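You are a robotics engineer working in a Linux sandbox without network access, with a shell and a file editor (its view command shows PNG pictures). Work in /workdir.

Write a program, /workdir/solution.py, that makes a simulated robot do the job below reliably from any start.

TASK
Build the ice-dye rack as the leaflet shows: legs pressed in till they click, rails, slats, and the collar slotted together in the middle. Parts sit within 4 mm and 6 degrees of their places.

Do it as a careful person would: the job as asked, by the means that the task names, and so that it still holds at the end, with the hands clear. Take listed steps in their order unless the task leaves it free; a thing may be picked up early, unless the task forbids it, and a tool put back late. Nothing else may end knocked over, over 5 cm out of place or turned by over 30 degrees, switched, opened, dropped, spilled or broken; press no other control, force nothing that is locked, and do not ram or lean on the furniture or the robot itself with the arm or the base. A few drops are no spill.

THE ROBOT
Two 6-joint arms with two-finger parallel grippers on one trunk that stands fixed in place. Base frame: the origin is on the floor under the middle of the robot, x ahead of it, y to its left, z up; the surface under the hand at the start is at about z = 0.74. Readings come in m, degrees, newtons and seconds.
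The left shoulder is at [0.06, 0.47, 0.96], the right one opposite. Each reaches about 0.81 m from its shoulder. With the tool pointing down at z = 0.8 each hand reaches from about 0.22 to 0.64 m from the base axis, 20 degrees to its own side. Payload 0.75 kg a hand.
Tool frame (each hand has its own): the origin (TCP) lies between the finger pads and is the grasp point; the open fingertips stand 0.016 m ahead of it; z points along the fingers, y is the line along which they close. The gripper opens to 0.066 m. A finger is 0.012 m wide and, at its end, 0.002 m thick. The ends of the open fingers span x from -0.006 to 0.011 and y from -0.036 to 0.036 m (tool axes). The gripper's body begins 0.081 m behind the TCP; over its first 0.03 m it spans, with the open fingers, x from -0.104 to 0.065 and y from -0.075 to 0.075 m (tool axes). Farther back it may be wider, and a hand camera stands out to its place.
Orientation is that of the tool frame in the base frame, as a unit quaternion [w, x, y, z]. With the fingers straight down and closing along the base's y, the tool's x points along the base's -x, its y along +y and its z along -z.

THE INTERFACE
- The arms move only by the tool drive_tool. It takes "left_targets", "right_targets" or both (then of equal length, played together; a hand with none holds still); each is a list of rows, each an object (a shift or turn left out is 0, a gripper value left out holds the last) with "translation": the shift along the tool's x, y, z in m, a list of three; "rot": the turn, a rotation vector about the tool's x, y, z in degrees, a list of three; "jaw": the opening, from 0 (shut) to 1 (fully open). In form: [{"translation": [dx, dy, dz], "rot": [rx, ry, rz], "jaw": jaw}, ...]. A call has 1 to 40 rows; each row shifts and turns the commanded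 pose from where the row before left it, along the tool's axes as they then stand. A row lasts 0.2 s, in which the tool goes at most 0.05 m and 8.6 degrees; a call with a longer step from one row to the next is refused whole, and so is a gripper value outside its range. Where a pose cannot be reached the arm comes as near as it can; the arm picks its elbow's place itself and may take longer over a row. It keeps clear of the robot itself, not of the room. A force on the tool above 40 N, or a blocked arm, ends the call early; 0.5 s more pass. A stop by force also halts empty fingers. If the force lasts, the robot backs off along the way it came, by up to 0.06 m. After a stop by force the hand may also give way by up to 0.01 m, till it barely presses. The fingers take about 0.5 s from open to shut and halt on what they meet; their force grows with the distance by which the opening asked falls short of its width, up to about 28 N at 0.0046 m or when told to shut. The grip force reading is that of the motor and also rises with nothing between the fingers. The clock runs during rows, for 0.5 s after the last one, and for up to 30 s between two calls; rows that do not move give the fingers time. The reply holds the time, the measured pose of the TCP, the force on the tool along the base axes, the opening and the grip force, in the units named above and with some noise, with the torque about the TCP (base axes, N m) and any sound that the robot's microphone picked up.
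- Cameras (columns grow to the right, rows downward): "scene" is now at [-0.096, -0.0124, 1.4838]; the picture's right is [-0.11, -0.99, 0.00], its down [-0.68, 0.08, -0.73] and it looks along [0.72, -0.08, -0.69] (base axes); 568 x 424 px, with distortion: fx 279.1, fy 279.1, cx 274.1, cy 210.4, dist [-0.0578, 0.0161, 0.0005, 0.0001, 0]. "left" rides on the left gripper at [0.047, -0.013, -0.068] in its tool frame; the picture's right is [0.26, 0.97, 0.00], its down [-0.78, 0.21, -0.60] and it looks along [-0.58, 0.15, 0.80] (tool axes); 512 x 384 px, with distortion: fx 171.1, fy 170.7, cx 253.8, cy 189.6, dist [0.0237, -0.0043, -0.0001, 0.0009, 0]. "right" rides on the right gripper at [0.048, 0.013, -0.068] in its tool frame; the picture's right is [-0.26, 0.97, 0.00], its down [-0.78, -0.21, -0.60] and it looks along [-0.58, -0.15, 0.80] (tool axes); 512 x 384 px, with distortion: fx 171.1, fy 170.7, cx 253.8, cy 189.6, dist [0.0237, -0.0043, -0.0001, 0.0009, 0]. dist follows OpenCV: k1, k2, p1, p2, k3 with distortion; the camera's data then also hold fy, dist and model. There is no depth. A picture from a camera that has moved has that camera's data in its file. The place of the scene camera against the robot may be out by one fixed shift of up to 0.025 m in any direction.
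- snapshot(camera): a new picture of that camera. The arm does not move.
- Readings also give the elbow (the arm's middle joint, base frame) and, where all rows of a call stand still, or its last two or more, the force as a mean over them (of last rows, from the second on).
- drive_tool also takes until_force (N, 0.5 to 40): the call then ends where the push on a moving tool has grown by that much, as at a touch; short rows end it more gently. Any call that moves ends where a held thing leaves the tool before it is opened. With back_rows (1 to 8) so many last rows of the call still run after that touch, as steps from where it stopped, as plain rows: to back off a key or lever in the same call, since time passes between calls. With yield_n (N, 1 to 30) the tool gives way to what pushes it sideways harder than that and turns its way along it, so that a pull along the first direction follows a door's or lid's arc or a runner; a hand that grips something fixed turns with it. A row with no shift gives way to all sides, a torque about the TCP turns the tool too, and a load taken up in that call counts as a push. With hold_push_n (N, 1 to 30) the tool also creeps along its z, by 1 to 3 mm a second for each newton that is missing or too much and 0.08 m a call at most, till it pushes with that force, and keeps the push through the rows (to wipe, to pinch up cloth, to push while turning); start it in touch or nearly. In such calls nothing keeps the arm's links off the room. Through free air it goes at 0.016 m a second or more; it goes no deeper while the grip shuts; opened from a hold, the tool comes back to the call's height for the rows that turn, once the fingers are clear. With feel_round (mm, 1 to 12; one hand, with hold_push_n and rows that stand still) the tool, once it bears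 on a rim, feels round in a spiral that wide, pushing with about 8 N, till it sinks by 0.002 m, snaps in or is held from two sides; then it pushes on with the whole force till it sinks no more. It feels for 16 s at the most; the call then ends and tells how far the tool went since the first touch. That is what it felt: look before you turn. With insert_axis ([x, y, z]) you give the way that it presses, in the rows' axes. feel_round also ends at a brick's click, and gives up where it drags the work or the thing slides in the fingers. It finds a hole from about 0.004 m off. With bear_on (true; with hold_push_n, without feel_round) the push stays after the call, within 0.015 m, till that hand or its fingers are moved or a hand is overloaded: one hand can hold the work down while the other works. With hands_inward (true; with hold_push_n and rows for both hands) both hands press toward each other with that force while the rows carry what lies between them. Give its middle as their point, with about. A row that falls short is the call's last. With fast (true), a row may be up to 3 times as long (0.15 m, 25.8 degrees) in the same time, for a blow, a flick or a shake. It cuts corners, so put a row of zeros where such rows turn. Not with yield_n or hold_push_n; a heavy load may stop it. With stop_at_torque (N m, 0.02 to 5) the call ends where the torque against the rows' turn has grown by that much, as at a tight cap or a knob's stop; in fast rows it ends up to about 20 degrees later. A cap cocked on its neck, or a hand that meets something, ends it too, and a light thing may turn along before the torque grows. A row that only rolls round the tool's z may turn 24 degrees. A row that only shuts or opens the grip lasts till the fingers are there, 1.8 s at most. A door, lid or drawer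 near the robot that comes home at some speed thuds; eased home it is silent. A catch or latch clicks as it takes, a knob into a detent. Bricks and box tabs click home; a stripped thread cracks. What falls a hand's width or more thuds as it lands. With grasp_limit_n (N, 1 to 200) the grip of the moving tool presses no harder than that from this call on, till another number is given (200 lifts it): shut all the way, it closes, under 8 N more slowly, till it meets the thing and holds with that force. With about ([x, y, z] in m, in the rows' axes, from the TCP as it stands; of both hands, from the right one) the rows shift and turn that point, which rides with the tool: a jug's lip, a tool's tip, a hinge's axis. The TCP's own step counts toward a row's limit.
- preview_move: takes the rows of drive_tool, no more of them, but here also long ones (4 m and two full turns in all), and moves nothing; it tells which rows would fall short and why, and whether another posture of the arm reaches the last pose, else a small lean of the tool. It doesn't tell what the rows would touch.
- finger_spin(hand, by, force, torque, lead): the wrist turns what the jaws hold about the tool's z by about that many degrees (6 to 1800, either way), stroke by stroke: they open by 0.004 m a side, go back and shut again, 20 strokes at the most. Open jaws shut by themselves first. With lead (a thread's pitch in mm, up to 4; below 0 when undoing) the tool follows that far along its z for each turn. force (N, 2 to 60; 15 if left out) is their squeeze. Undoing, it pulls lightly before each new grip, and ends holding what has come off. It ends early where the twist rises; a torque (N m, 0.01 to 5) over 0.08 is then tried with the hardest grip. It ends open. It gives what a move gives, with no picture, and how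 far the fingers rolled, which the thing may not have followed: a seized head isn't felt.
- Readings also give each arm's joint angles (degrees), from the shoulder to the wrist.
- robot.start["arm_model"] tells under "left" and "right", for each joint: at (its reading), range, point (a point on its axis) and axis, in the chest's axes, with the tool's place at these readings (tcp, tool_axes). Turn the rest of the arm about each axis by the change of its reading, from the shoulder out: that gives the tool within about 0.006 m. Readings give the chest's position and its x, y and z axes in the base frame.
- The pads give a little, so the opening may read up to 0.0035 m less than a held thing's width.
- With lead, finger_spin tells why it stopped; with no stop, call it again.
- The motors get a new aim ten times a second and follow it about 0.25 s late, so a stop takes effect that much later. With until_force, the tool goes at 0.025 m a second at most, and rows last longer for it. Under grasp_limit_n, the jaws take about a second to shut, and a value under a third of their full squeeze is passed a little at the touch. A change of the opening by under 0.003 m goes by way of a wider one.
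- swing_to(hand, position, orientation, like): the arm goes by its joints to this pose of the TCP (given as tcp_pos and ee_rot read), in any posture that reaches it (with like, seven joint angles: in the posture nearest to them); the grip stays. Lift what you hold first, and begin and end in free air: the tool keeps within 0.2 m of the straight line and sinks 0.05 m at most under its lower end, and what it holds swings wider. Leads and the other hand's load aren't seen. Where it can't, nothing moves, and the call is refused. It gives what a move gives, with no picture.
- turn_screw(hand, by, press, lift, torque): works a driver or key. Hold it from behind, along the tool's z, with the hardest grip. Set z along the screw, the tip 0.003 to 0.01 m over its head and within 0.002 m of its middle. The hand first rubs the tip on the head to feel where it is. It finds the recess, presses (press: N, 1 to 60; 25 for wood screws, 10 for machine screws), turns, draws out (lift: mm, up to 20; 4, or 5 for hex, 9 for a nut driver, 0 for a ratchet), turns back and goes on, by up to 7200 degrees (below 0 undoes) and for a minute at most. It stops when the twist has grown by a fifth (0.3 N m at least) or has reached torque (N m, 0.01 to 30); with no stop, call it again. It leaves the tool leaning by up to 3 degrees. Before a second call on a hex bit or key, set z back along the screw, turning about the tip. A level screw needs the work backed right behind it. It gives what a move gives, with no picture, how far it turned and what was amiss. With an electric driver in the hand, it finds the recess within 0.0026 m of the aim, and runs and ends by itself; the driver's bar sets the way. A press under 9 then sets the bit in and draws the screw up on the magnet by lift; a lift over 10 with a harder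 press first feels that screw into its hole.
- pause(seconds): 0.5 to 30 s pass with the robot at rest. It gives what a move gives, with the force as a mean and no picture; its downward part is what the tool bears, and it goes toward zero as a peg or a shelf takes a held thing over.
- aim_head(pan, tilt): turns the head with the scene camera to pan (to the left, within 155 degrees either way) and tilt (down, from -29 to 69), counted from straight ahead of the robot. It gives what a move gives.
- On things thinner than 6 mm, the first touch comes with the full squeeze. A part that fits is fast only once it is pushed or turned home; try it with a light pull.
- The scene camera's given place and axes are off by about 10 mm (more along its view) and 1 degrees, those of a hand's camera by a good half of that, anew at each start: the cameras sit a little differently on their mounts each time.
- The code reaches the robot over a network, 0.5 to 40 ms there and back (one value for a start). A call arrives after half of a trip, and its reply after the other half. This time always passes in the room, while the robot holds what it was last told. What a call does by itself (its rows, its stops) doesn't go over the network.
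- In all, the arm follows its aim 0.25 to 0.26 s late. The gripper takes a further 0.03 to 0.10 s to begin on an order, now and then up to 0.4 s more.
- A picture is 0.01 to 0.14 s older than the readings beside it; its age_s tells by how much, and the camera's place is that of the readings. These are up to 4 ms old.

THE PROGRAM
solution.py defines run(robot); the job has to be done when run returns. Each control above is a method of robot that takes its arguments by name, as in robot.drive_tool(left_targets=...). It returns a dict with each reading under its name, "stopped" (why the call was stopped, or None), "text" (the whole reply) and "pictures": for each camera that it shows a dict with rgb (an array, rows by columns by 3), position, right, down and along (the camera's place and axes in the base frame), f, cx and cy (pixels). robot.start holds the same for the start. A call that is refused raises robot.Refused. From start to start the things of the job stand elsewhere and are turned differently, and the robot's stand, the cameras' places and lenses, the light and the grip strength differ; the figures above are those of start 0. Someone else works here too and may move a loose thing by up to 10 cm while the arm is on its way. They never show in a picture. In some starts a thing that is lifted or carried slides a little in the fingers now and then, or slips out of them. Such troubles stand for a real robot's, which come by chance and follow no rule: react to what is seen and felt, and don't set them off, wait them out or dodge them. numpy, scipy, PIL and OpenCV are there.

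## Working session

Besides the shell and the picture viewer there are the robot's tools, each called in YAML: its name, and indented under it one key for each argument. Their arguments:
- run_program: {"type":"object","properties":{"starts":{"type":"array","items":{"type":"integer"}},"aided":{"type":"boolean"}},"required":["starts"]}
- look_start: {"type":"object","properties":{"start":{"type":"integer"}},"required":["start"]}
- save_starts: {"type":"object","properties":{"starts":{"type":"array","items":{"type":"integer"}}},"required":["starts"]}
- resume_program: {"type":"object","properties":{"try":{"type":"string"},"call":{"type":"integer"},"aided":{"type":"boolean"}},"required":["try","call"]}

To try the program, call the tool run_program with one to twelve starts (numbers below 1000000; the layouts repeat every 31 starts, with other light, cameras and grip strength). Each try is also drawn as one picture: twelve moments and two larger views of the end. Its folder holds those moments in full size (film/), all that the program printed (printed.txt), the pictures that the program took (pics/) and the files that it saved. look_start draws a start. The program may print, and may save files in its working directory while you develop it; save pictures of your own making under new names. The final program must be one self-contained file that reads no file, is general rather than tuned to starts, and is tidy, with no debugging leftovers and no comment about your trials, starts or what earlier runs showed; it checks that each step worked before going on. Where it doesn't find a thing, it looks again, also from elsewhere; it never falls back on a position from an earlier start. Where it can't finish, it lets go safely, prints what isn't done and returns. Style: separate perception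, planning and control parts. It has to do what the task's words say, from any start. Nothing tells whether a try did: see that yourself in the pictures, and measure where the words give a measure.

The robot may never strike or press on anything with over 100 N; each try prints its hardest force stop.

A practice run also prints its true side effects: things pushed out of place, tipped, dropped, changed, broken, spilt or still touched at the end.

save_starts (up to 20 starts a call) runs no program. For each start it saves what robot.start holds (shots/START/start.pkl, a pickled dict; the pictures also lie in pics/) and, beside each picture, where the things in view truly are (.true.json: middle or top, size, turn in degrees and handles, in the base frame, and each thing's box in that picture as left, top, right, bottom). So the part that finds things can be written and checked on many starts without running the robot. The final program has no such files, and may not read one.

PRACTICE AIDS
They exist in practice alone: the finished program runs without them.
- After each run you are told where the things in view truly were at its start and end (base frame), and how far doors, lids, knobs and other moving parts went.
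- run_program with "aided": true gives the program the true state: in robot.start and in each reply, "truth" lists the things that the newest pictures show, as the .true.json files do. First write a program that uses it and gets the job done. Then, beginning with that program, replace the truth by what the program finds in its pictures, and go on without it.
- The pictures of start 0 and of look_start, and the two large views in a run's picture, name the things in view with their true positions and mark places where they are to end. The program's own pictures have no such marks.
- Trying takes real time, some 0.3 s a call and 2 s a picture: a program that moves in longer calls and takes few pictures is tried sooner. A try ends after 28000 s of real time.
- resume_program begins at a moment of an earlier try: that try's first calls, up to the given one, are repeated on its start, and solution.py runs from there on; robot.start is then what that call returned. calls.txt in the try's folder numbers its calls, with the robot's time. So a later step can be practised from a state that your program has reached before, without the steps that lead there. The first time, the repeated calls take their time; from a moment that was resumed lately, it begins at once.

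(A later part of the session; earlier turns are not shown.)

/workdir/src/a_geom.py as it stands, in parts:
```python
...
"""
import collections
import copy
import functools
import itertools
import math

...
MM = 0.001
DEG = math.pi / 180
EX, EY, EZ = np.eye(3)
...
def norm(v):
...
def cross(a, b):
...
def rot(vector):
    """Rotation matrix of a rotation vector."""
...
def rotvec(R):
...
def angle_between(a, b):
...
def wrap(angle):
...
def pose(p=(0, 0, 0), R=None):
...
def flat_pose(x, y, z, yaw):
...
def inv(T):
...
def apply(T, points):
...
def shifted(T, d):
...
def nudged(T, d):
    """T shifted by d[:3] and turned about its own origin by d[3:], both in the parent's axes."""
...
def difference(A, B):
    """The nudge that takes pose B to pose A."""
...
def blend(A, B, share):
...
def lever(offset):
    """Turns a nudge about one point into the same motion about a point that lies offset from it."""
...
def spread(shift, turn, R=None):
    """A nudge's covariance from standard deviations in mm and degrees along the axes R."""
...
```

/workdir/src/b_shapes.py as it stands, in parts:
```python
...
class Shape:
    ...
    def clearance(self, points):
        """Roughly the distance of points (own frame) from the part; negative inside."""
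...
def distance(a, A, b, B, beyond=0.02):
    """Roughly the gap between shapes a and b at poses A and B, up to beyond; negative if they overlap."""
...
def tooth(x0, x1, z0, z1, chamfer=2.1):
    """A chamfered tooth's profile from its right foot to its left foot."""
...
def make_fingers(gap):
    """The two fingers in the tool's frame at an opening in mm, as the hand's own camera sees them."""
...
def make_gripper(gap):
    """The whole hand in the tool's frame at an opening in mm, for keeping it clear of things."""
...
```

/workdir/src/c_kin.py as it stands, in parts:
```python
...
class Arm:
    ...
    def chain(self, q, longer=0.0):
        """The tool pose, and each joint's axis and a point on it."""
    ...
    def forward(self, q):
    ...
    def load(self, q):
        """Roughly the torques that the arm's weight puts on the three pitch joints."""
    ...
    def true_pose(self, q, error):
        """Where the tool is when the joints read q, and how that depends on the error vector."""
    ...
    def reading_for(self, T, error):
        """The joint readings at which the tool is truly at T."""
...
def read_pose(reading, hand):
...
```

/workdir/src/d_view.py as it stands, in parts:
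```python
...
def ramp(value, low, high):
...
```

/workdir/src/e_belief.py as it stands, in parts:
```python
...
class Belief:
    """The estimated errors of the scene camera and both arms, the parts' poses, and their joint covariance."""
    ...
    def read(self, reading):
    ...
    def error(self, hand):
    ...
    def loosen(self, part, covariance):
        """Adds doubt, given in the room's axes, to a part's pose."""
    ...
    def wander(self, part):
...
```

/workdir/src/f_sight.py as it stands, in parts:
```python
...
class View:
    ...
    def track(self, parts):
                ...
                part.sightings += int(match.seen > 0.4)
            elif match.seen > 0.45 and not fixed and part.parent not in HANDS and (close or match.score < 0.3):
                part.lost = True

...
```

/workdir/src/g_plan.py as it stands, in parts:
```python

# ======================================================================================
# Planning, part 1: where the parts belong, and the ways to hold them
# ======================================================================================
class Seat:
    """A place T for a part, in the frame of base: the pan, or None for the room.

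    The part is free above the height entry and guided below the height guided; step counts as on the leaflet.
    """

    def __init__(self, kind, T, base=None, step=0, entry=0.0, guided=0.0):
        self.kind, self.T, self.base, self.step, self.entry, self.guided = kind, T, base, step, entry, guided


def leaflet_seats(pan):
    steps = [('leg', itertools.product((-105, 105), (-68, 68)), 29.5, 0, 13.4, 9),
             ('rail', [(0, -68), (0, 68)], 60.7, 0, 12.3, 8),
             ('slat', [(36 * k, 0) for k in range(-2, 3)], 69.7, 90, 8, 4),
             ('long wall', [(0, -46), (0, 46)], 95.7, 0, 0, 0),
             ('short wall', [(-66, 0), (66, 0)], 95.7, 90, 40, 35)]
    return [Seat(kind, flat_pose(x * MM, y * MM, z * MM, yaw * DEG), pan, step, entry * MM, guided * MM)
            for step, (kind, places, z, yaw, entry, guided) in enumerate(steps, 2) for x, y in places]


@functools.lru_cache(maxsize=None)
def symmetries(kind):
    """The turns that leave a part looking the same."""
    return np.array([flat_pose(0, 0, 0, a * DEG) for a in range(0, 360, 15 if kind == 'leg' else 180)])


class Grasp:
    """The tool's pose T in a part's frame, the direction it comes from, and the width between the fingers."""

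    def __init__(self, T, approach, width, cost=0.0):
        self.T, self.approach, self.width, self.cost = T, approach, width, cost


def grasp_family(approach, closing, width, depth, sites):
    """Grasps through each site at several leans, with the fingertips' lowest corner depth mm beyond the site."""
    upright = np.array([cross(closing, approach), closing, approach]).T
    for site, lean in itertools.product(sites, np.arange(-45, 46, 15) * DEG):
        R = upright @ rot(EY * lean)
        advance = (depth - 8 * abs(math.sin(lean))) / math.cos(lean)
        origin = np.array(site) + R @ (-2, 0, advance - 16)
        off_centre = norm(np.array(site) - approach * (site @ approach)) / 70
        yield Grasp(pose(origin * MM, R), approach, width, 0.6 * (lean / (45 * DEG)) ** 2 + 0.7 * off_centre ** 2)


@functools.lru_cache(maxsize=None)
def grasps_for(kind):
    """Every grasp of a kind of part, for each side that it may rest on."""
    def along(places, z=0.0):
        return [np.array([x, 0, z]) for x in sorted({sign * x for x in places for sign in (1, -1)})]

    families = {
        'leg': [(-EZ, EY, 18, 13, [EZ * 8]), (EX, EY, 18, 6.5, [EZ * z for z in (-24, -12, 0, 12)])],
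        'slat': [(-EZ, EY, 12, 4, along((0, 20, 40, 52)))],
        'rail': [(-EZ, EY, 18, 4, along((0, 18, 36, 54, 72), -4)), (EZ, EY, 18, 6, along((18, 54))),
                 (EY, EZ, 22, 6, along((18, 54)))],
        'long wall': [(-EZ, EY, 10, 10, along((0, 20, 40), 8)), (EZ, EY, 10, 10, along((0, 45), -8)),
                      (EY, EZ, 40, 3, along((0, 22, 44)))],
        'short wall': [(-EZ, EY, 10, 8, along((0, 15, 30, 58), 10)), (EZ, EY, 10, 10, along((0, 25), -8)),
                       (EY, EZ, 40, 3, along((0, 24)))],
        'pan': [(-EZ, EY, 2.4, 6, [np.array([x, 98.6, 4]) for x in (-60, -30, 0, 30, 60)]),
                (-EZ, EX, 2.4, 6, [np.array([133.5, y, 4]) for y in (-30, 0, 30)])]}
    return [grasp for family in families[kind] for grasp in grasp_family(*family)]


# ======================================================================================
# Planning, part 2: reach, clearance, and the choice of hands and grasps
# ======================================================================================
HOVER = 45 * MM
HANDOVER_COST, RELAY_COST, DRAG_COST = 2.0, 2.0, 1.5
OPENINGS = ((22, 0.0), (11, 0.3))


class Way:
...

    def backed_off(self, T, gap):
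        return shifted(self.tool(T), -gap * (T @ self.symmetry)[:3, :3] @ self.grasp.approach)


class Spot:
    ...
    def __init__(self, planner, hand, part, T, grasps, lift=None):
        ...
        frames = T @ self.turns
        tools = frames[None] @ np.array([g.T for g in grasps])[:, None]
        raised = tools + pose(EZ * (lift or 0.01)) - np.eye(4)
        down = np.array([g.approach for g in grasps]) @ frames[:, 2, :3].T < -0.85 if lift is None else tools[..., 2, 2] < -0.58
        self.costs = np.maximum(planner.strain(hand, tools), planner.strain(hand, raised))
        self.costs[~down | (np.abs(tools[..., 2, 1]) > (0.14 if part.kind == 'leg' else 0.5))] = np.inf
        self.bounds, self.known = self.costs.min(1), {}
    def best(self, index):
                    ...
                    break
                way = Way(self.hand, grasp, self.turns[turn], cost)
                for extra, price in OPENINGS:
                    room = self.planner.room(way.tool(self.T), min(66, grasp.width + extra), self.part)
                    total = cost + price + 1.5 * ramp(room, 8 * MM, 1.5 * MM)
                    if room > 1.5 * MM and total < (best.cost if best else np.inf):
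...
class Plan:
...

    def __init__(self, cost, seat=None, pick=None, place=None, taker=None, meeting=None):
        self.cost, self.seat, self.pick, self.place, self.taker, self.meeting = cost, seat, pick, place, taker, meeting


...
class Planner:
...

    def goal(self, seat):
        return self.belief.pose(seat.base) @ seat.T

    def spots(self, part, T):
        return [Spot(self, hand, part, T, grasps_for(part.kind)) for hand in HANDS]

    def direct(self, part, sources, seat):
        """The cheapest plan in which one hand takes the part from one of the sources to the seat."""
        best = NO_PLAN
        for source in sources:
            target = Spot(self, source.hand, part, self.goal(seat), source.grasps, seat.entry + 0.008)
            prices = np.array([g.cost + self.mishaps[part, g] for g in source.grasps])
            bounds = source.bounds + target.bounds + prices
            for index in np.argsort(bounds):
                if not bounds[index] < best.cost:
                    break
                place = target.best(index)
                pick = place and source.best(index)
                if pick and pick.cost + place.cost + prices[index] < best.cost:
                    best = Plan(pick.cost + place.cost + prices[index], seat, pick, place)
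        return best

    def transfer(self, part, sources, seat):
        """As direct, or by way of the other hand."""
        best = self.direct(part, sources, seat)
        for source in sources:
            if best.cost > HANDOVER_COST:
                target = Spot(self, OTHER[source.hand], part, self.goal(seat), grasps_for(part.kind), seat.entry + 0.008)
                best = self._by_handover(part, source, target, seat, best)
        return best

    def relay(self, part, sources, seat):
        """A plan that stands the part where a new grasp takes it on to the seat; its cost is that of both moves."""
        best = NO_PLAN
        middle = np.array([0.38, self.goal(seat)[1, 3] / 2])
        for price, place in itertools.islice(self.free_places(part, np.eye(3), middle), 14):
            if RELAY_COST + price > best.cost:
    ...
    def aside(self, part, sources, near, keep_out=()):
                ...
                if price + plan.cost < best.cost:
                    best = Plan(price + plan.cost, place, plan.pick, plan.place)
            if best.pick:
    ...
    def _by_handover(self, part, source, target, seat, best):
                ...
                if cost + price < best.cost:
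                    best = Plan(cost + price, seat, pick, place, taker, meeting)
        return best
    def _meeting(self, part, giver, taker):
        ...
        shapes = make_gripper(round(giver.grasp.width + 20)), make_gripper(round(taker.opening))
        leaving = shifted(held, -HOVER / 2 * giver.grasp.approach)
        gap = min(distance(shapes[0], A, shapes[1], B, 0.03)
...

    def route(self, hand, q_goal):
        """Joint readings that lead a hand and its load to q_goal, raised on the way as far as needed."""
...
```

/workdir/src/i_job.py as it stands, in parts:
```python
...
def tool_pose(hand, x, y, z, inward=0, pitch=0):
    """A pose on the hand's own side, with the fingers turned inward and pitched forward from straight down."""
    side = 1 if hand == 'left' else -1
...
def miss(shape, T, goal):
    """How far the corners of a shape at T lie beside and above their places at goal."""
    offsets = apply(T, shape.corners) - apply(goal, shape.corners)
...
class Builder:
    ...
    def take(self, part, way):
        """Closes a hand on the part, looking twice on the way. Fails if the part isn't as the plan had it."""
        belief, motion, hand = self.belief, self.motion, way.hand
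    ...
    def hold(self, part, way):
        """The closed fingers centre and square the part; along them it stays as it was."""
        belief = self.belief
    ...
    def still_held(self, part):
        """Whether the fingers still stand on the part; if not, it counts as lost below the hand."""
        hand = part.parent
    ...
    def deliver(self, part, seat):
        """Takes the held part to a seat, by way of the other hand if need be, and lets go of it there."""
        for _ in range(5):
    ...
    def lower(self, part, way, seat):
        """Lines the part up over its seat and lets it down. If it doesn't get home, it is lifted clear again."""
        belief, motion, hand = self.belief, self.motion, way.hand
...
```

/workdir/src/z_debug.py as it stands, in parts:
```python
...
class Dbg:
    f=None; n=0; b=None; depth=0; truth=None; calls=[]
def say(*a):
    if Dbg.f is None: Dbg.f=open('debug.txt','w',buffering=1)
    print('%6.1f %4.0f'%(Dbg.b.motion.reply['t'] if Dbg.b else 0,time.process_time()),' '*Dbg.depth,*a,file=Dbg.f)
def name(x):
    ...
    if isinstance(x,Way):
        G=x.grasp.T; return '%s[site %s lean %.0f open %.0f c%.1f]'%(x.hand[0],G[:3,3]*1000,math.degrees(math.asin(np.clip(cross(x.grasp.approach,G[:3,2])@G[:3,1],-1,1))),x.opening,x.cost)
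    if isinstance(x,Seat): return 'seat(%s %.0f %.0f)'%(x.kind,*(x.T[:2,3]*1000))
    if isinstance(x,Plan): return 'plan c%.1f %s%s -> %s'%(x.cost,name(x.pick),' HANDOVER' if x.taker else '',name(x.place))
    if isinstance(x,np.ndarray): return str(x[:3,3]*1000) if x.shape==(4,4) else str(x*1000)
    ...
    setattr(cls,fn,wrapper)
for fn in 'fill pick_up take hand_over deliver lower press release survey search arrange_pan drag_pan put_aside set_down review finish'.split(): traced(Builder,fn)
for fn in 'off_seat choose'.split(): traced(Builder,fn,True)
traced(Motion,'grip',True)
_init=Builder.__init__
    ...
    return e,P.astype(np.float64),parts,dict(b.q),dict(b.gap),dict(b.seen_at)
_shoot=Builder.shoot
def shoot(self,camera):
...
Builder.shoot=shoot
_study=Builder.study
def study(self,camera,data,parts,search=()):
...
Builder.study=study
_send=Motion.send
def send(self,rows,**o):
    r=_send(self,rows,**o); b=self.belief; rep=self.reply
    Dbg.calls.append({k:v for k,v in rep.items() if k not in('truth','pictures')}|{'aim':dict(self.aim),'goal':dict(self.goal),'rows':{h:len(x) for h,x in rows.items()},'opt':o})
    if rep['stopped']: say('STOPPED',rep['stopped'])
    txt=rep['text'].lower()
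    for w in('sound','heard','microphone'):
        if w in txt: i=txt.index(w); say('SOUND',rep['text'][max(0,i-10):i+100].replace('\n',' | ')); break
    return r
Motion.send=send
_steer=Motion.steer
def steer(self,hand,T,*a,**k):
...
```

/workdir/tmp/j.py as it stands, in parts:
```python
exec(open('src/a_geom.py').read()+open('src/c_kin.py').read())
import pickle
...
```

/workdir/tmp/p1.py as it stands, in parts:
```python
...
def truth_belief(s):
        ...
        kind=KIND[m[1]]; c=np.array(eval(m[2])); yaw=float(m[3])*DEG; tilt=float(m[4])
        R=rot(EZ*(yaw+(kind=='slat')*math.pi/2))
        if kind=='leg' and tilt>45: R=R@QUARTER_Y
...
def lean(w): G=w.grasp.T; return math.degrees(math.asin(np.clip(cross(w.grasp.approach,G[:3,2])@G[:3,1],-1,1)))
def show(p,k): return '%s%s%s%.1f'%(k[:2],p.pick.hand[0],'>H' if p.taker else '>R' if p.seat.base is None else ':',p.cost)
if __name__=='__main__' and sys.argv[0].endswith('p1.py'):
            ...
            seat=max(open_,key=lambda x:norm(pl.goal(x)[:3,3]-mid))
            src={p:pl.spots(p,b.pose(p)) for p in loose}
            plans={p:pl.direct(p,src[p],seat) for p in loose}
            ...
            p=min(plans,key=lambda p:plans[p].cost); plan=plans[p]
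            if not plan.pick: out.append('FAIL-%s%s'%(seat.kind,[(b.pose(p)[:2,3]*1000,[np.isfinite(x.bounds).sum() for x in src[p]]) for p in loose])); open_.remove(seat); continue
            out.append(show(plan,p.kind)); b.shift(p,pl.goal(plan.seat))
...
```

View /workdir/start0/pics/000_scene.png

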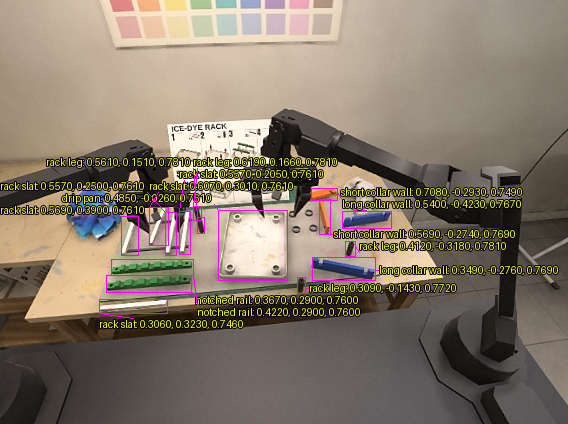

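```bash
cd /workdir; head -24 tmp/table.txt; ls runs | tail -20; ls runs/012_start*/ | head -30; cat runs/012_start*/printed.txt | head -30; cat shots/0/pics/*scene*.true.json | head -c 1800
```

```text
== start 0 L [0.3728, 0.1893, 0.9813] R [0.345, -0.0793, 1.0344] head [-6.4, 43.4] 16
   drip pan           [0.485, -0.026, 0.761] yaw   173 tilt   0 z [0.749, 0.773] 
   long collar wall   [0.349, -0.276, 0.769] yaw  -110 tilt   0 z [0.749, 0.789] 
   long collar wall   [0.54, -0.423, 0.767] yaw    99 tilt   4 z [0.74, 0.794] 
   notched rail       [0.367, 0.29, 0.76] yaw   -90 tilt   0 z [0.749, 0.771] 
   notched rail       [0.422, 0.29, 0.76] yaw   -90 tilt   0 z [0.749, 0.771] 
   rack leg           [0.309, -0.143, 0.772] yaw    94 tilt   0 z [0.74, 0.805] 
   rack leg           [0.412, -0.318, 0.781] yaw   144 tilt   0 z [0.749, 0.814] 
   rack leg           [0.561, 0.151, 0.781] yaw   -79 tilt   0 z [0.749, 0.814] 
   rack leg           [0.619, 0.166, 0.781] yaw    78 tilt   0 z [0.749, 0.814] 
   rack slat          [0.306, 0.323, 0.746] yaw     0 tilt   0 z [0.74, 0.752] 
   rack slat          [0.557, 0.205, 0.761] yaw   -90 tilt   0 z [0.755, 0.767] 
   rack slat          [0.557, 0.25, 0.761] yaw   -90 tilt   0 z [0.755, 0.767] 
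   rack slat          [0.569, 0.39, 0.761] yaw   -90 tilt   0 z [0.755, 0.767] 
   rack slat          [0.607, 0.301, 0.761] yaw   -98 tilt   4 z [0.749, 0.772] 
   short collar wall  [0.569, -0.274, 0.769] yaw   177 tilt   0 z [0.749, 0.789] 
   short collar wall  [0.708, -0.293, 0.749] yaw   -76 tilt 103 z [0.74, 0.759] 
== start 1 L [0.299, 0.4702, 1.037] R [0.3705, -0.2725, 0.9816] head [-14.0, 55.6] 16
   drip pan           [0.527, -0.135, 0.761] yaw   -90 tilt   0 z [0.749, 0.773] 
   long collar wall   [0.35, -0.3, 0.769] yaw    88 tilt   0 z [0.749, 0.789] 
   long collar wall   [0.468, -0.397, 0.769] yaw    -8 tilt   0 z [0.749, 0.789] 
   notched rail       [0.359, 0.106, 0.76] yaw  -106 tilt   0 z [0.749, 0.771] 
   notched rail       [0.422, 0.14, 0.76] yaw   -90 tilt   0 z [0.749, 0.771] 
   rack leg           [0.381, -0.232, 0.781] yaw  -170 tilt   0 z [0.749, 0.814] 
010_start33
010_start36
010_start39
010_start42
010_start44
010_start49
010_start50
010_start56
010_start57
010_start59
011_start3
011_start4
012_start1
012_start3
012_start4
012_start7
013_start1
013_start18
013_start3
013_start9
runs/012_start1/:
calls.pkl
calls.txt
debug.txt
film
film.png
looks
pics
printed.txt
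solution.py

runs/012_start3/:
calls.pkl
calls.txt
debug.txt
film
film.png
looks
pics
printed.txt
solution.py

runs/012_start4/:
calls.pkl
calls.txt
debug.txt
film
film.png
looks
pics
{"time_s": 0.0, "things": [{"name": "drip pan", "centre": [0.485, -0.026, 0.761], "size": [0.27, 0.2, 0.024], "yaw": 173.0, "tilt": 0, "foot_top_z": [0.749, 0.773], "box": [218, 210, 287, 280]}, {"name": "notched rail", "centre": [0.367, 0.29, 0.76], "size": [0.236, 0.018, 0.022], "yaw": -90.0, "tilt": 0, "foot_top_z": [0.749, 0.771], "box": [106, 275, 191, 292]}, {"name": "notched rail", "centre": [0.422, 0.29, 0.76], "size": [0.236, 0.018, 0.022], "yaw": -90.0, "tilt": 0, "foot_top_z": [0.749, 0.771], "box": [111, 259, 193, 275]}, {"name": "rack slat", "centre": [0.569, 0.39, 0.761], "size": [0.012, 0.18, 0.012], "yaw": -90.0, "tilt": 0, "foot_top_z": [0.755, 0.767], "box": [121, 216, 138, 255]}, {"name": "rack slat", "centre": [0.306, 0.323, 0.746], "size": [0.012, 0.18, 0.012], "yaw": 0.0, "tilt": 0, "foot_top_z": [0.74, 0.752], "box": [99, 299, 167, 313]}, {"name": "rack slat", "centre": [0.607, 0.301, 0.761], "size": [0.012, 0.18, 0.012], "yaw": -98.0, "tilt": 4, "foot_top_z": [0.749, 0.772], "box": [149, 207, 168, 245]}, {"name": "rack slat", "centre": [0.557, 0.25, 0.761], "size": [0.012, 0.18, 0.012], "yaw": -90.0, "tilt": 0, "foot_top_z": [0.755, 0.767], "box": [165, 212, 176, 255]}, {"name": "rack slat", "centre": [0.557, 0.205, 0.761], "size": [0.012, 0.18, 0.012], "yaw": -90.0, "tilt": 0, "foot_top_z": [0.755, 0.767], "box": [179, 211, 190, 254]}, {"name": "long collar wall", "centre": [0.349, -0.276, 0.769], "size": [0.18, 0.01, 0.04], "yaw": -110.0, "tilt": 0, "foot_top_z": [0.749, 0.789], "box": [312, 257, 375, 280]}, {"name": "short collar wall", "centre": [0.569, -0.274, 0.769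], "size": [0.136, 0.01, 0.04], "yaw": 177.0, "tilt": 0, "foot_top_z": [0.749, 0.789], "box": [319, 199, 330, 234]}, {"name": "long collar wall", "centre": [0.54, -0.423, 0.767], 
```

```bash
cd /workdir; python3 - <<'E'
import pickle
for s in (1,3,4,7):
    c=pickle.load(open(f'runs/012_start{s}/calls.pkl','rb'))
    if s==1: print(list(c[5].keys())); print(c[5]['text'])
    for x in c:
        if x['stopped'] or 'heard' in x['text']:
            print(s,repr(x['stopped']),[k for k in x if 'hear' in k or 'sound' in k],[l for l in x['text'].split('\n') if 'heard' in l or 'stop' in l.lower()][:2])
E
cat runs/012_start3/printed.txt | head; sed -n 1,60p runs/012_start3/debug.txt | cut -c1-220
```

```text
['stopped', 'text', 't', 'left_tcp_pos', 'left_ee_rot', 'left_ft_force', 'left_ft_torque', 'left_finger_gap', 'left_finger_force', 'left_joint angles', 'left_elbow', 'right_tcp_pos', 'right_ee_rot', 'right_ft_force', 'right_ft_torque', 'right_finger_gap', 'right_finger_force', 'right_joint angles', 'right_elbow', "right joints allow a turn about the tool's z of", 'chest position', 'chest axes', 'head pan, tilt', 'aim', 'goal', 'rows', 'opt']
t: 38.7
left_tcp_pos: [0.2647, 0.4103, 0.9774]
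left_ee_rot: [0.015, 0.031, 0.999, 0.026]
left_ft_force: [3.9, -1.0, 0.0]
left_ft_torque: [-0.01, -0.1, 0.0]
left_finger_gap: 0.066
left_finger_force: 0.0
left_joint angles: [19.4, -26.2, 0.0, 131.4, -3.4, 74.1, 16.7]
left_elbow: [-0.0151, 0.4959, 1.2549]
right_tcp_pos: [0.4129, -0.3513, 0.8672]
right_ee_rot: [0.115, -0.586, 0.796, 0.102]
right_ft_force: [4.9, 1.5, -1.5]
right_ft_torque: [-0.06, 0.12, 0.02]
right_finger_gap: 0.066
right_finger_force: 0.0
right_joint angles: [9.9, 10.1, 0.0, 118.5, 22.6, 46.9, -77.7]
right_elbow: [0.1699, -0.451, 1.245]
right joints allow a turn about the tool's z of: [250.0, -90.0]
chest position: [0.0001, -0.0, 0.9601]
chest axes: [[1.0, 0.0, 0.0], [0.0, 1.0, 0.0], [0.0, 0.0, 1.0]]
head pan, tilt: [0.1, 49.9]
1 'stopped in row 1 (right hand): the force on the tool passed its limit at 40 N (the readings are from after the stop); the commanded pose is now the measured one' [] ['stops so far: 1, the hardest at 40 N', 'stopped in row 1 (right hand): the force on the tool passed its limit at 40 N (the readings are from after the stop); the commanded pose is now the measured one']
1 None ['heard'] ['heard: snap', 'stops so far: 1, the hardest at 40 N']
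1 'stopped in row 1 (right hand): the force on the tool passed its limit at 48 N (the readings are from after the stop); the commanded pose is now the measured one' ['heard'] ['heard: pop', 'stops so far: 2, the hardest at 48 N']
1 None ['heard'] ['heard: snap', 'stops so far: 2, the hardest at 48 N']
1 'stopped in row 1 (right hand): the force on the tool passed its limit at 40 N (the readings are from after the stop); the commanded pose is now the measured one' [] ['stops so far: 3, the hardest at 48 N', 'stopped in row 1 (right hand): the force on the tool passed its limit at 40 N (the readings are from after the stop); the commanded pose is now the measured one']
1 'stopped in row 5 (right hand): it sank and bears again, or is held from two sides; the commanded pose is now the measured one' ['heard'] ['heard: snap', 'stops so far: 3, the hardest at 48 N']
1 'stopped in row 2 (right hand): the force on the tool passed its limit at 47 N (the readings are from after the stop); the commanded pose is now the measured one' [] ['stops so far: 4, the hardest at 48 N', 'stopped in row 2 (right hand): the force on the tool passed its limit at 47 N (the readings are from after the stop); the commanded pose is now the measured one']
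1 None ['heard'] ['heard: pop', 'stops so far: 4, the hardest at 48 N']
3 None ['heard'] ['heard: snap']
3 'stopped in row 1 (right hand): the force on the tool passed its limit at 40 N (the readings are from after the stop); the commanded pose is now the measured one' ['heard'] ['heard: pop', 'stops so far: 1, the hardest at 40 N']
3 None ['heard'] ['heard: snap', 'stops so far: 1, the hardest at 40 N']
3 None ['heard'] ['heard: snap', 'stops so far: 1, the hardest at 40 N']
3 'stopped in row 1 (right hand): the force on the tool passed its limit at 44 N (the readings are from after the stop); the commanded pose is now the measured one' ['heard'] ['heard: pop', 'stops so far: 2, the hardest at 44 N']
4 None ['heard'] ['heard: snap']
4 'stopped in row 1 (right hand): the force on the tool passed its limit at 40 N (the readings are from after the stop); the commanded pose is now the measured one' [] ['stops so far: 1, the hardest at 40 N', 'stopped in row 1 (right hand): the force on the tool passed its limit at 40 N (the readings are from after the stop); the commanded pose is now the measured one']
4 None ['heard'] ['heard: snap', 'stops so far: 1, the hardest at 40 N']
4 'stopped in row 1 (right hand): the force on the tool passed its limit at 40 N (the readings are from after the stop); the commanded pose is now the measured one' ['heard'] ['heard: pop', 'stops so far: 2, the hardest at 40 N']
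4 None ['heard'] ['heard: snap', 'stops so far: 2, the hardest at 40 N']
4 None ['heard'] ['heard: snap', 'stops so far: 2, the hardest at 40 N']
7 None ['heard'] ['heard: snap']
7 'stopped in row 1 (right hand): the force on the tool passed its limit at 40 N (the readings are from after the stop); the commanded pose is now the measured one' ['heard'] ['heard: pop', 'stops so far: 1, the hardest at 40 N']
7 None ['heard'] ['heard: snap', 'stops so far: 1, the hardest at 40 N']
7 'stopped in row 1 (right hand): the force on the tool passed its limit at 40 N (the readings are from after the stop); the commanded pose is now the measured one' ['heard'] ['heard: pop', 'stops so far: 2, the hardest at 40 N']
7 None ['heard'] ['heard: snap', 'stops so far: 2, the hardest at 40 N']
7 None ['heard'] ['heard: pop', 'stops so far: 2, the hardest at 40 N']
   0.0    1  > survey
   3.9   10   look 1 scene bo0:0.83/1.0 pa1:0.69/1.0 ra2:0.85/1.0 ra3:0.84/1.0 lo4:0.95/1.0 lo5:0.92/1.0 sh7:0.85/1.0 sh8:0.86/1.0 sl10:0.95/1.0 sl11:0.95/1.0 sl12:0.95/1.0 sl13:0.95/1.0 sl14:0.95/1.0 le17:0.78/1.0 le18:
  14.6   12   look 2 left bo0:0.67/0.3 d[-17.6  -4.9  -7.3] [ 2.3  2.6 -5.9] pa1:0.79/0.2 d[-20.5  -0.1  -5.9] [ 2.3  2.6 -5.8] ra2:0.83/1.0 ra3:0.86/1.0 lo4:0.86/0.3 sl10:0.97/1.0 sl11:0.97/1.0 sl12:0.92/0.3 sl13:0.84/0
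  14.6   15   look 3 right bo0:0.88/0.3 d[-6.   3.5  0.4] [ 0.2 -1.6 -0.2] pa1:0.83/0.3 d[-6.9  3.2 -0.3] [ 0.2 -1.6 -0. ] lo4:0.89/0.5 lo5:0.88/0.9 sh8:0.88/0.9 le19:0.84/1.0
  21.4   17   look 4 left bo0:0.92/0.3 d[-2.4 -0.8 -2. ] [0.2 0.1 0. ] pa1:0.90/0.2 d[-2.  -0.6 -2. ] [ 0.2  0.1 -0. ] sl10:0.98/0.8 sl11:0.98/0.7 sl12:0.98/0.6 sl13:0.98/0.6 sl14:0.98/0.8
  21.4   20   look 5 right bo0:0.85/0.3 d[-1.4  0.8 -1.2] [-0.1  0.3  0.1] pa1:0.93/0.2 d[-0.9  0.5 -1.2] [-0.1  0.3  0.1] sh7:0.93/1.0 sh8:0.97/1.0 le17:0.88/1.0 le18:0.89/1.0 le21:0.81/0.6
  29.3   22   look 6 left bo0:0.86/0.2 d[1.  3.2 0.7] [-0.1  0.4  0.2] pa1:0.90/0.7 d[1.2 3.3 0.9] [-0.1  0.4  0.2] sl10:0.99/1.0 sl11:0.99/1.0 sl12:0.98/1.0 sl13:0.98/1.0 sl14:0.98/0.7
  34.4   24   look 7 right bo0:0.87/0.1 d[ 1.  -1.1 -0.5] [-0.1  0.3 -0.1] pa1:0.95/0.7 d[ 1.2 -1.2 -0.4] [-0.1  0.3 -0.1] ra2:0.87/0.2 sl12:0.98/0.6 sl13:0.98/0.6
  34.4   24  > fill seat(leg -105 -68)
  34.4   25   > pick_up le17 r[site [ 0.7  0.  13. ] lean -15 open 40 c0.0]
  34.4   25    > take le17 r[site [ 0.7  0.  13. ] lean -15 open 40 c0.0]
  39.8   25     look 8 right le17:0.83/1.0 d[ 0.5 -0.7 -0.7] [0.1 0.  0.2] le21:0.61/0.5 sh7:0.92/0.7
  41.4   25     look 9 right le17:0.88/1.0 d[ 0.3  0.1 -0. ] [ 0.   0.1 -0.1] le21:0.67/0.3 sh8:0.95/0.2 sh7:0.90/0.2
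  42.3   25     steer z801.4 err [-0.8  1.2 -1.5] [0.6 0.1 0. ] F [ 1.  -0.8  2.8]
  43.0   25     steer z794.4 err [-0.5  0.4 -1.3] [ 0.1 -0.1  0.1] F [ 0.8 -0.5  1.2]
  43.9   25     < grip right 0 = 16.4
  43.9   25    < take = True
  45.0   25   < pick_up = True
  45.0   25   > deliver le17 seat(leg -105 -68)
  45.0   25    > lower le17 r[site [-0.2 -0.4 12. ] lean -15 open 40 c0.2] seat(leg -105 -68)
  47.8   25     look 10 right pa1:0.86/0.2 d[ 0.6 -0.7  0.5] [ 0.   0.1 -0.1] le17:0.80/0.6 d[-0.3 -0.1  0.6] [ 0.   0.4 -0. ] le18:0.89/1.0
  49.8   25     steer z824.3 err [-0.5  0.3 -2.6] [-0.2  0.   0.1] F [0.3 1.1 2.3]
  49.8   25     look 11 right pa1:0.67/0.2 d[ 0.1 -0.2  0.1] [0.  0.1 0. ] le17:0.69/0.6 d[-0.   0.   0.1] [-0.   0.1  0. ] le18:0.89/0.7
  50.6   25     steer z820.3 err [-1.6 -0.2 -2.2] [-0.2  0.5  0.2] F [-1.5 -1.7  1. ]
  51.3   25     steer z819.3 err [-0.1  0.9 -1.2] [0.2 0.1 0.1] F [0.8 0.9 1.1]
  52.2   25     steer z816.3 err [-0.8  0.2 -0.4] [0.2 0.  0.1] F [-0.1 -0.1  1.7]
  52.9   25     steer z813.3 err [-0.6  0.4  1. ] [0.2 0.1 0. ] F [-1.   0.3  2.2]
  54.7   25     SOUND .1, 49.9] | heard: snap
  54.7   25     height 5.277918981172802 F [-8.2, -5.7, 11.9]
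  55.4   25     push 0.012 h 5.2 [2.1 1.3 5.2] [ 0.5 -0.5 -0.1] F [-12.1, -8.9, 18.0] gap 0.0164
  56.1   25     push 0.02 h 3.6 [4.2 2.7 3.6] [ 0.8 -1.1 -0.1] F [-12.0, -9.5, 22.0] gap 0.0164
  56.8   25     push 0.028 h 0.1 [5.7 4.3 0.1] [ 1.2 -1.6 -0.2] F [-14.3, -9.5, 23.8] gap 0.0164
  57.5   25     push 0.036000000000000004 h -4.4 [ 7.4  5.8 -4.4] [ 1.4 -2.  -0.3] F [-12.8, -8.0, 24.1] gap 0.0164
  58.2   25     push 0.044 h -7.8 [ 8.7  6.9 -7.9] [ 1.8 -2.5 -0.3] F [-13.2, -9.5, 26.0] gap 0.0164
  59.3   25     STOPPED stopped in row 1 (right hand): the force on the tool passed its limit at 40 N (the readings are from after the stop); the commanded pose is now the measured one
  59.3   25     SOUND .1, 49.9] | heard: pop | stops so far: 1, the hardest at 40 N | stopped in row 1 (right hand): the force on the tool
  59.3   25     push 0.052000000000000005 h -7.5 [10.5  8.1 -7.5] [ 1.9 -2.5 -0.3] F [1.8, 2.3, 0.8] gap 0.0164
  59.3   25     t: 59.3
left_tcp_pos: [0.2585, 0.3954, 0.9834]
left_ee_rot: [-0.011, -0.045, 0.998, -0.041]
left_ft_force: [0.3, -0.4, -0.5]
left_ft_torque: [-0.04, -0.14, 0.01]
left_finger_gap: 0.0659
left_finger_force: 0.1
left_joint angles: [16.0, -26.5, 0.0, 130.5, 5.0, 75.8, 19.9]
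left_elbow: [-0.0169, 0.492, 1.2551]
right_tcp_pos: [0.5542, -0.1311, 0.7901]
right_ee_rot: [0.157, -0.377, 0.911, 0.054]
right_ft_force: [1.8, 2.3, 0.8]
right_ft_torque: [-0.08, 0.08, 0.02]
right_finger_gap: 0.0164
right_finger_force: 33.6
right_joint angles: [33.6, 48.9, 0.0, 67.5, 3.6, 44.7, -13.5]
right_elbow: [0.281, -0.323, 1.1119]
right joints allow a turn about the tool's z of: [190.0, -160.0]
chest position: [0.0001, 0.0, 0.96]
chest axes: [[1.0, 0.0001, 0.0], [-0.0001, 1.0, 0.0], [0.0, 0.0, 1.0]]
head pan, tilt: [0.1, 49.9]
heard: pop
stops so far: 1, the hardest at 40 N
```

```bash
cd /workdir; cp -r src tmp/src_ctx4; python3 - <<'E'
import re
p='src/g_plan.py'; s=open(p).read()

s=s.replace('''class Seat:
    """A place T for a part, in the frame of base: the pan, or None for the room.

    The part is free above the height entry and guided below the height guided; step counts as on the leaflet.
    """

    def __init__(self, kind, T, base=None, step=0, entry=0.0, guided=0.0):
        self.kind, self.T, self.base, self.step, self.entry, self.guided = kind, T, base, step, entry, guided


def leaflet_seats(pan):
    steps = [('leg', itertools.product((-105, 105), (-68, 68)), 29.5, 0, 13.4, 9),
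             ('rail', [(0, -68), (0, 68)], 60.7, 0, 12.3, 8),
             ('slat', [(36 * k, 0) for k in range(-2, 3)], 69.7, 90, 8, 4),
             ('long wall', [(0, -46), (0, 46)], 95.7, 0, 0, 0),
             ('short wall', [(-66, 0), (66, 0)], 95.7, 90, 40, 35)]
''','''class Seat:
    """A place T for a part, in the frame of base: the pan, or None for the room.

    The part is free above the height entry and guided below the height guided; step counts as on the leaflet.
    """
    PLAY = {'leg': (0.25, 0.25, 0.3, 0.4, 0.4, 90), 'rail': (0.5, 0.5, 0.3, 1.0, 0.2, 0.3), 'slat': (90, 0.4, 0.3, 1.0, 0.3, 0.3),
            'long wall': (90, 90, 0.4, 1.0, 0.3, 90), 'short wall': (90, 90, 0.5, 1.5, 0.5, 90)}

    def __init__(self, kind, T, base=None, step=0, entry=0.0, guided=0.0):
        self.kind, self.T, self.base, self.step, self.entry, self.guided = kind, T, base, step, entry, guided

    def grip(self):
        """How closely the seat fixes its part, as an information matrix in the frame of base."""
        play = np.array(self.PLAY[self.kind])
        return np.linalg.inv(spread(play[:3], play[3:], self.T[:3, :3]))


def leaflet_seats(pan):
    steps = [('leg', itertools.product((-105, 105), (-68, 68)), 29.5, 0, 13.4, 9),
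             ('rail', [(0, -68), (0, 68)], 60.7, 0, 12.3, 8),
             ('slat', [(36 * k, 0) for k in range(-2, 3)], 69.7, 90, 8, 4),
             ('long wall', [(0, -46), (0, 46)], 95.7, 0, 0, 0),
             ('short wall', [(-66, 0), (66, 0)], 95.7, 90, 40, 15)]
''')

a=s.index('class Grasp:'); b=s.index('# ======================================================================================\n# Planning, part 2')
s=s[:a]+'''class Grasp:
    """The tool's pose T in a part's frame, the direction it comes from, and the width between the fingers in mm.

    Fingers that close from a start askew to T turn the part square to themselves. Each of the slacks
    is an opening beyond the width, with its price.
    """

    def __init__(self, T, approach, width, cost=0.0, slacks=((22, 0.0), (11, 0.3)), start=None):
        self.T, self.approach, self.width, self.cost, self.slacks = T, approach, width, cost, slacks
        self.start = T if start is None else start

    def askew(self, angle):
        """The same grasp, begun with the tool rolled about the part's length."""
        pivot = apply(self.T, (0.002, 0, 0.008))
        start = pose(pivot, rot(EX * angle)) @ pose(-pivot) @ self.T
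        return Grasp(self.T, self.approach, self.width, self.cost + 0.8 + 2 * abs(angle), self.slacks, start)


def grasp_family(approach, closing, width, depth, sites, cost=0.0, **options):
    """Grasps through each site at several leans, with the fingertips' lowest corner depth mm beyond the site."""
    upright = np.array([cross(closing, approach), closing, approach]).T
    for site, lean in itertools.product(sites, np.arange(-45, 46, 15) * DEG):
        R = upright @ rot(EY * lean)
        advance = (depth - 8 * abs(math.sin(lean))) / math.cos(lean)
        origin = np.array(site) + R @ (-2, 0, advance - 16)
        off_centre = norm(np.array(site) - approach * (site @ approach)) / 70
        yield Grasp(pose(origin * MM, R), approach, width, cost + 0.6 * (lean / (45 * DEG)) ** 2 + 0.7 * off_centre ** 2, **options)


@functools.lru_cache(maxsize=None)
def grasps_for(kind):
    """Every grasp that can set a kind of part down, for each side that it may rest on."""
    def along(places, z=0.0):
        return [np.array([x, 0, z]) for x in sorted({sign * x for x in places for sign in (1, -1)})]

    families = {
        'leg': [(-EZ, EY, 18, 13, [EZ * 8]), (EX, EY, 18, 6.5, [EZ * z for z in (-24, -12, 0, 12)])],
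        'slat': [(-EZ, EY, 12, 4, along((0, 20, 40, 52)))],
        'rail': [(-EZ, EY, 18, 4, along((0, 18, 36, 54, 72), -4)), (EZ, EY, 18, 6, along((18, 54))),
                 (EY, EZ, 22, 6, along((18, 54)))],
        'long wall': [(-EZ, EY, 10, 10, along((0, 20, 40), 8)), (EZ, EY, 10, 10, along((0, 45), -8)),
                      (EY, EZ, 40, 3, along((0, 22, 44)))],
        'short wall': [(-EZ, EY, 10, 8, along((0, 15, 30, 58), 10)), (EZ, EY, 10, 10, along((0, 25), -8)),
                       (EY, EZ, 40, 3, along((0, 24)))],
        'pan': [(-EZ, EY, 2.4, 6, [np.array([x, 98.6, 4]) for x in (-60, -30, 0, 30, 60)]),
                (-EZ, EX, 2.4, 6, [np.array([133.5, y, 4]) for y in (-30, 0, 30)])]}
    return [grasp for family in families[kind] for grasp in grasp_family(*family)]


@functools.lru_cache(maxsize=None)
def picks_for(kind):
    """Adds the grasps for parts that lie across the line of reach and far out: askew, or by a wall's end tooth."""
    grasps = list(grasps_for(kind))
    if kind not in ('leg', 'pan'):
        grasps += [grasp.askew(angle * DEG) for grasp in grasps_for(kind) for angle in (-30, -15, 15, 30)
                   if grasp.approach[2] and grasp.T[:3, 2] @ grasp.approach > 0.8]
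    if kind in ('long wall', 'short wall'):
        width, middle, z = (18.35, 80.8, 10) if kind == 'long wall' else (16.35, 59.8, -10)
        teeth = grasp_family(EY, EX, width, 3.5, [np.array([x, 0, z]) for x in (-middle, middle)], 1.0, slacks=((7, 0.0),))
        grasps += [grasp for grasp in teeth if distance(make_fingers(width + 7), grasp.T, SHAPES[kind], np.eye(4)) > MM]
    return grasps


'''+s[b:]

s=s.replace("OPENINGS = ((22, 0.0), (11, 0.3))\n","")
s=s.replace('''    def backed_off(self, T, gap):
        return shifted(self.tool(T), -gap * (T @ self.symmetry)[:3, :3] @ self.grasp.approach)
''','''    def backed_off(self, T, gap):
        """The open hand, gap short of the grasp."""
        return T @ self.symmetry @ self.grasp.start @ pose(-gap * self.grasp.approach @ self.grasp.T[:3, :3])
''')
s=s.replace('''        tools = frames[None] @ np.array([g.T for g in grasps])[:, None]
        raised = tools + pose(EZ * (lift or 0.01)) - np.eye(4)
''','''        held = frames[None] @ np.array([g.T for g in grasps])[:, None]
        self.tools = tools = frames[None] @ np.array([g.start for g in grasps])[:, None] if lift is None else held
        raised = tools + pose(EZ * (lift or 0.01)) - np.eye(4)
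''')
s=s.replace("(np.abs(tools[..., 2, 1]) > (0.14","(np.abs(held[..., 2, 1]) > (0.14")
s=s.replace('''                way = Way(self.hand, grasp, self.turns[turn], cost)
                for extra, price in OPENINGS:
                    room = self.planner.room(way.tool(self.T), min(66, grasp.width + extra), self.part)
''','''                for extra, price in grasp.slacks:
                    room = self.planner.room(self.tools[index, turn], min(66, grasp.width + extra), self.part)
''')
s=s.replace('''    def __init__(self, cost, seat=None, pick=None, place=None, taker=None, meeting=None):
        self.cost, self.seat, self.pick, self.place, self.taker, self.meeting = cost, seat, pick, place, taker, meeting
''','''    def __init__(self, cost, part=None, seat=None, pick=None, place=None, taker=None, meeting=None):
        self.cost, self.part, self.seat = cost, part, seat
        self.pick, self.place, self.taker, self.meeting = pick, place, taker, meeting
''')
s=s.replace("best = Plan(pick.cost + place.cost + prices[index], seat, pick, place)","best = Plan(pick.cost + place.cost + prices[index], part, seat, pick, place)")
s=s.replace("best = Plan(price + plan.cost, place, plan.pick, plan.place)","best = Plan(price + plan.cost, part, place, plan.pick, plan.place)")
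s=s.replace("best = Plan(cost + price, seat, pick, place, taker, meeting)","best = Plan(cost + price, part, seat, pick, place, taker, meeting)")
s=s.replace('''    def goal(self, seat):
        return self.belief.pose(seat.base) @ seat.T

    def spots(self, part, T):
        return [Spot(self, hand, part, T, grasps_for(part.kind)) for hand in HANDS]
''','''    def goal(self, seat):
        """Where a part has to go. A short wall goes where the long walls' slots really are."""
        T = self.belief.pose(seat.base) @ seat.T
        walls = [self.belief.pose(wall) for wall in self.belief.of_kind('long wall') if wall.seat]
        if seat.kind == 'short wall' and seat.base and len(walls) == 2:
            slots = [min((apply(inv(T) @ wall, EX * x) for x in (-0.066, 0.066)), key=norm) for wall in walls]
            a, b = sorted(slots, key=lambda slot: slot[0])
            return T @ flat_pose(*(a + b)[:2] / 2, 0, math.atan2(b[1] - a[1], b[0] - a[0]))
        return T

    def off_seat(self, part, seat):
        """The distance and the angle between a part and its seat."""
        own = inv(self.belief.pose(seat.base) @ seat.T) @ self.belief.pose(part)
        if part.kind == 'leg':
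            return norm(own[:3, 3]), angle_between(own[:3, 2], EZ)
        sides = [pose(R=rot(EX * k * math.pi / 2)) for k in range(4 if part.kind == 'slat' else 1)]
        return norm(own[:3, 3]), min(norm(rotvec((own @ side @ turn)[:3, :3])) for side in sides for turn in symmetries(part.kind))

    def over_pan(self, part):
        centre = apply(inv(self.belief.pose(self.belief.pan)), self.belief.pose(part)[:3, 3])
        return (np.abs(centre[:2]) < self.belief.pan.shape.half[:2]).all()

    def spots(self, part, T=None):
        return [Spot(self, hand, part, self.belief.pose(part) if T is None else T, picks_for(part.kind)) for hand in HANDS]

    def choose(self, parts, seat):
        """The cheapest plan that brings one of the parts to the seat, or nearer to it."""
        sources, best = {part: self.spots(part) for part in parts}, NO_PLAN
        for method, worth_trying in ((self.direct, 0), (self.transfer, HANDOVER_COST), (self.relay, RELAY_COST + 2)):
            for part in parts:
                if best.cost > worth_trying:
                    plan = copy.copy(method(part, sources[part], seat))
                    plan.cost += part.sightings < 2
                    best = cheapest([best, plan])
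        return best
''')
s=s.replace("leaving = shifted(held, -HOVER / 2 * giver.grasp.approach)","leaving = shifted(held, -HOVER / 2 * giver.grasp.approach)")
s=s.replace('''    def route(self, hand, q_goal):''','''    def viewpoints(self, point, reach):
        """Hands and tool poses whose camera looks at a point from reach away: the easiest, then unlike ones."""
        options = []
        for hand, turn, pitch in itertools.product(HANDS, (0, -60, 60), (-15, 0, 15, 30)):
            arm = self.belief.arms[hand]
            heading = math.atan2(*(point - arm.shoulder)[1::-1]) + turn * DEG
            R = rot(EZ * heading) @ rot(EY * -pitch * DEG) @ TOOL_DOWN
            camera = pose(R=R) @ arm.mount
            T = pose(point - camera[:3, 2] * reach - camera[:3, 3], R)
            options.append([float(self.strain(hand, T)) + (pitch + 15) / 40 + abs(turn) / 300, hand, T, heading])
        while True:
            best = min(options, key=lambda option: option[0])
            if not np.isfinite(best[0]):
                return
            if self.gap_to_things(make_gripper(66), best[2], [], 0.03) > 0.025:
                yield best[1], best[2]
                for option in options:
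                    option[0] += 1.5 * ramp(abs(wrap(option[3] - best[3])), 70 * DEG, 0)
            best[0] = np.inf

    def route(self, hand, q_goal):''')
open(p,'w').write(s)

p='src/f_sight.py'; s=open(p).read()
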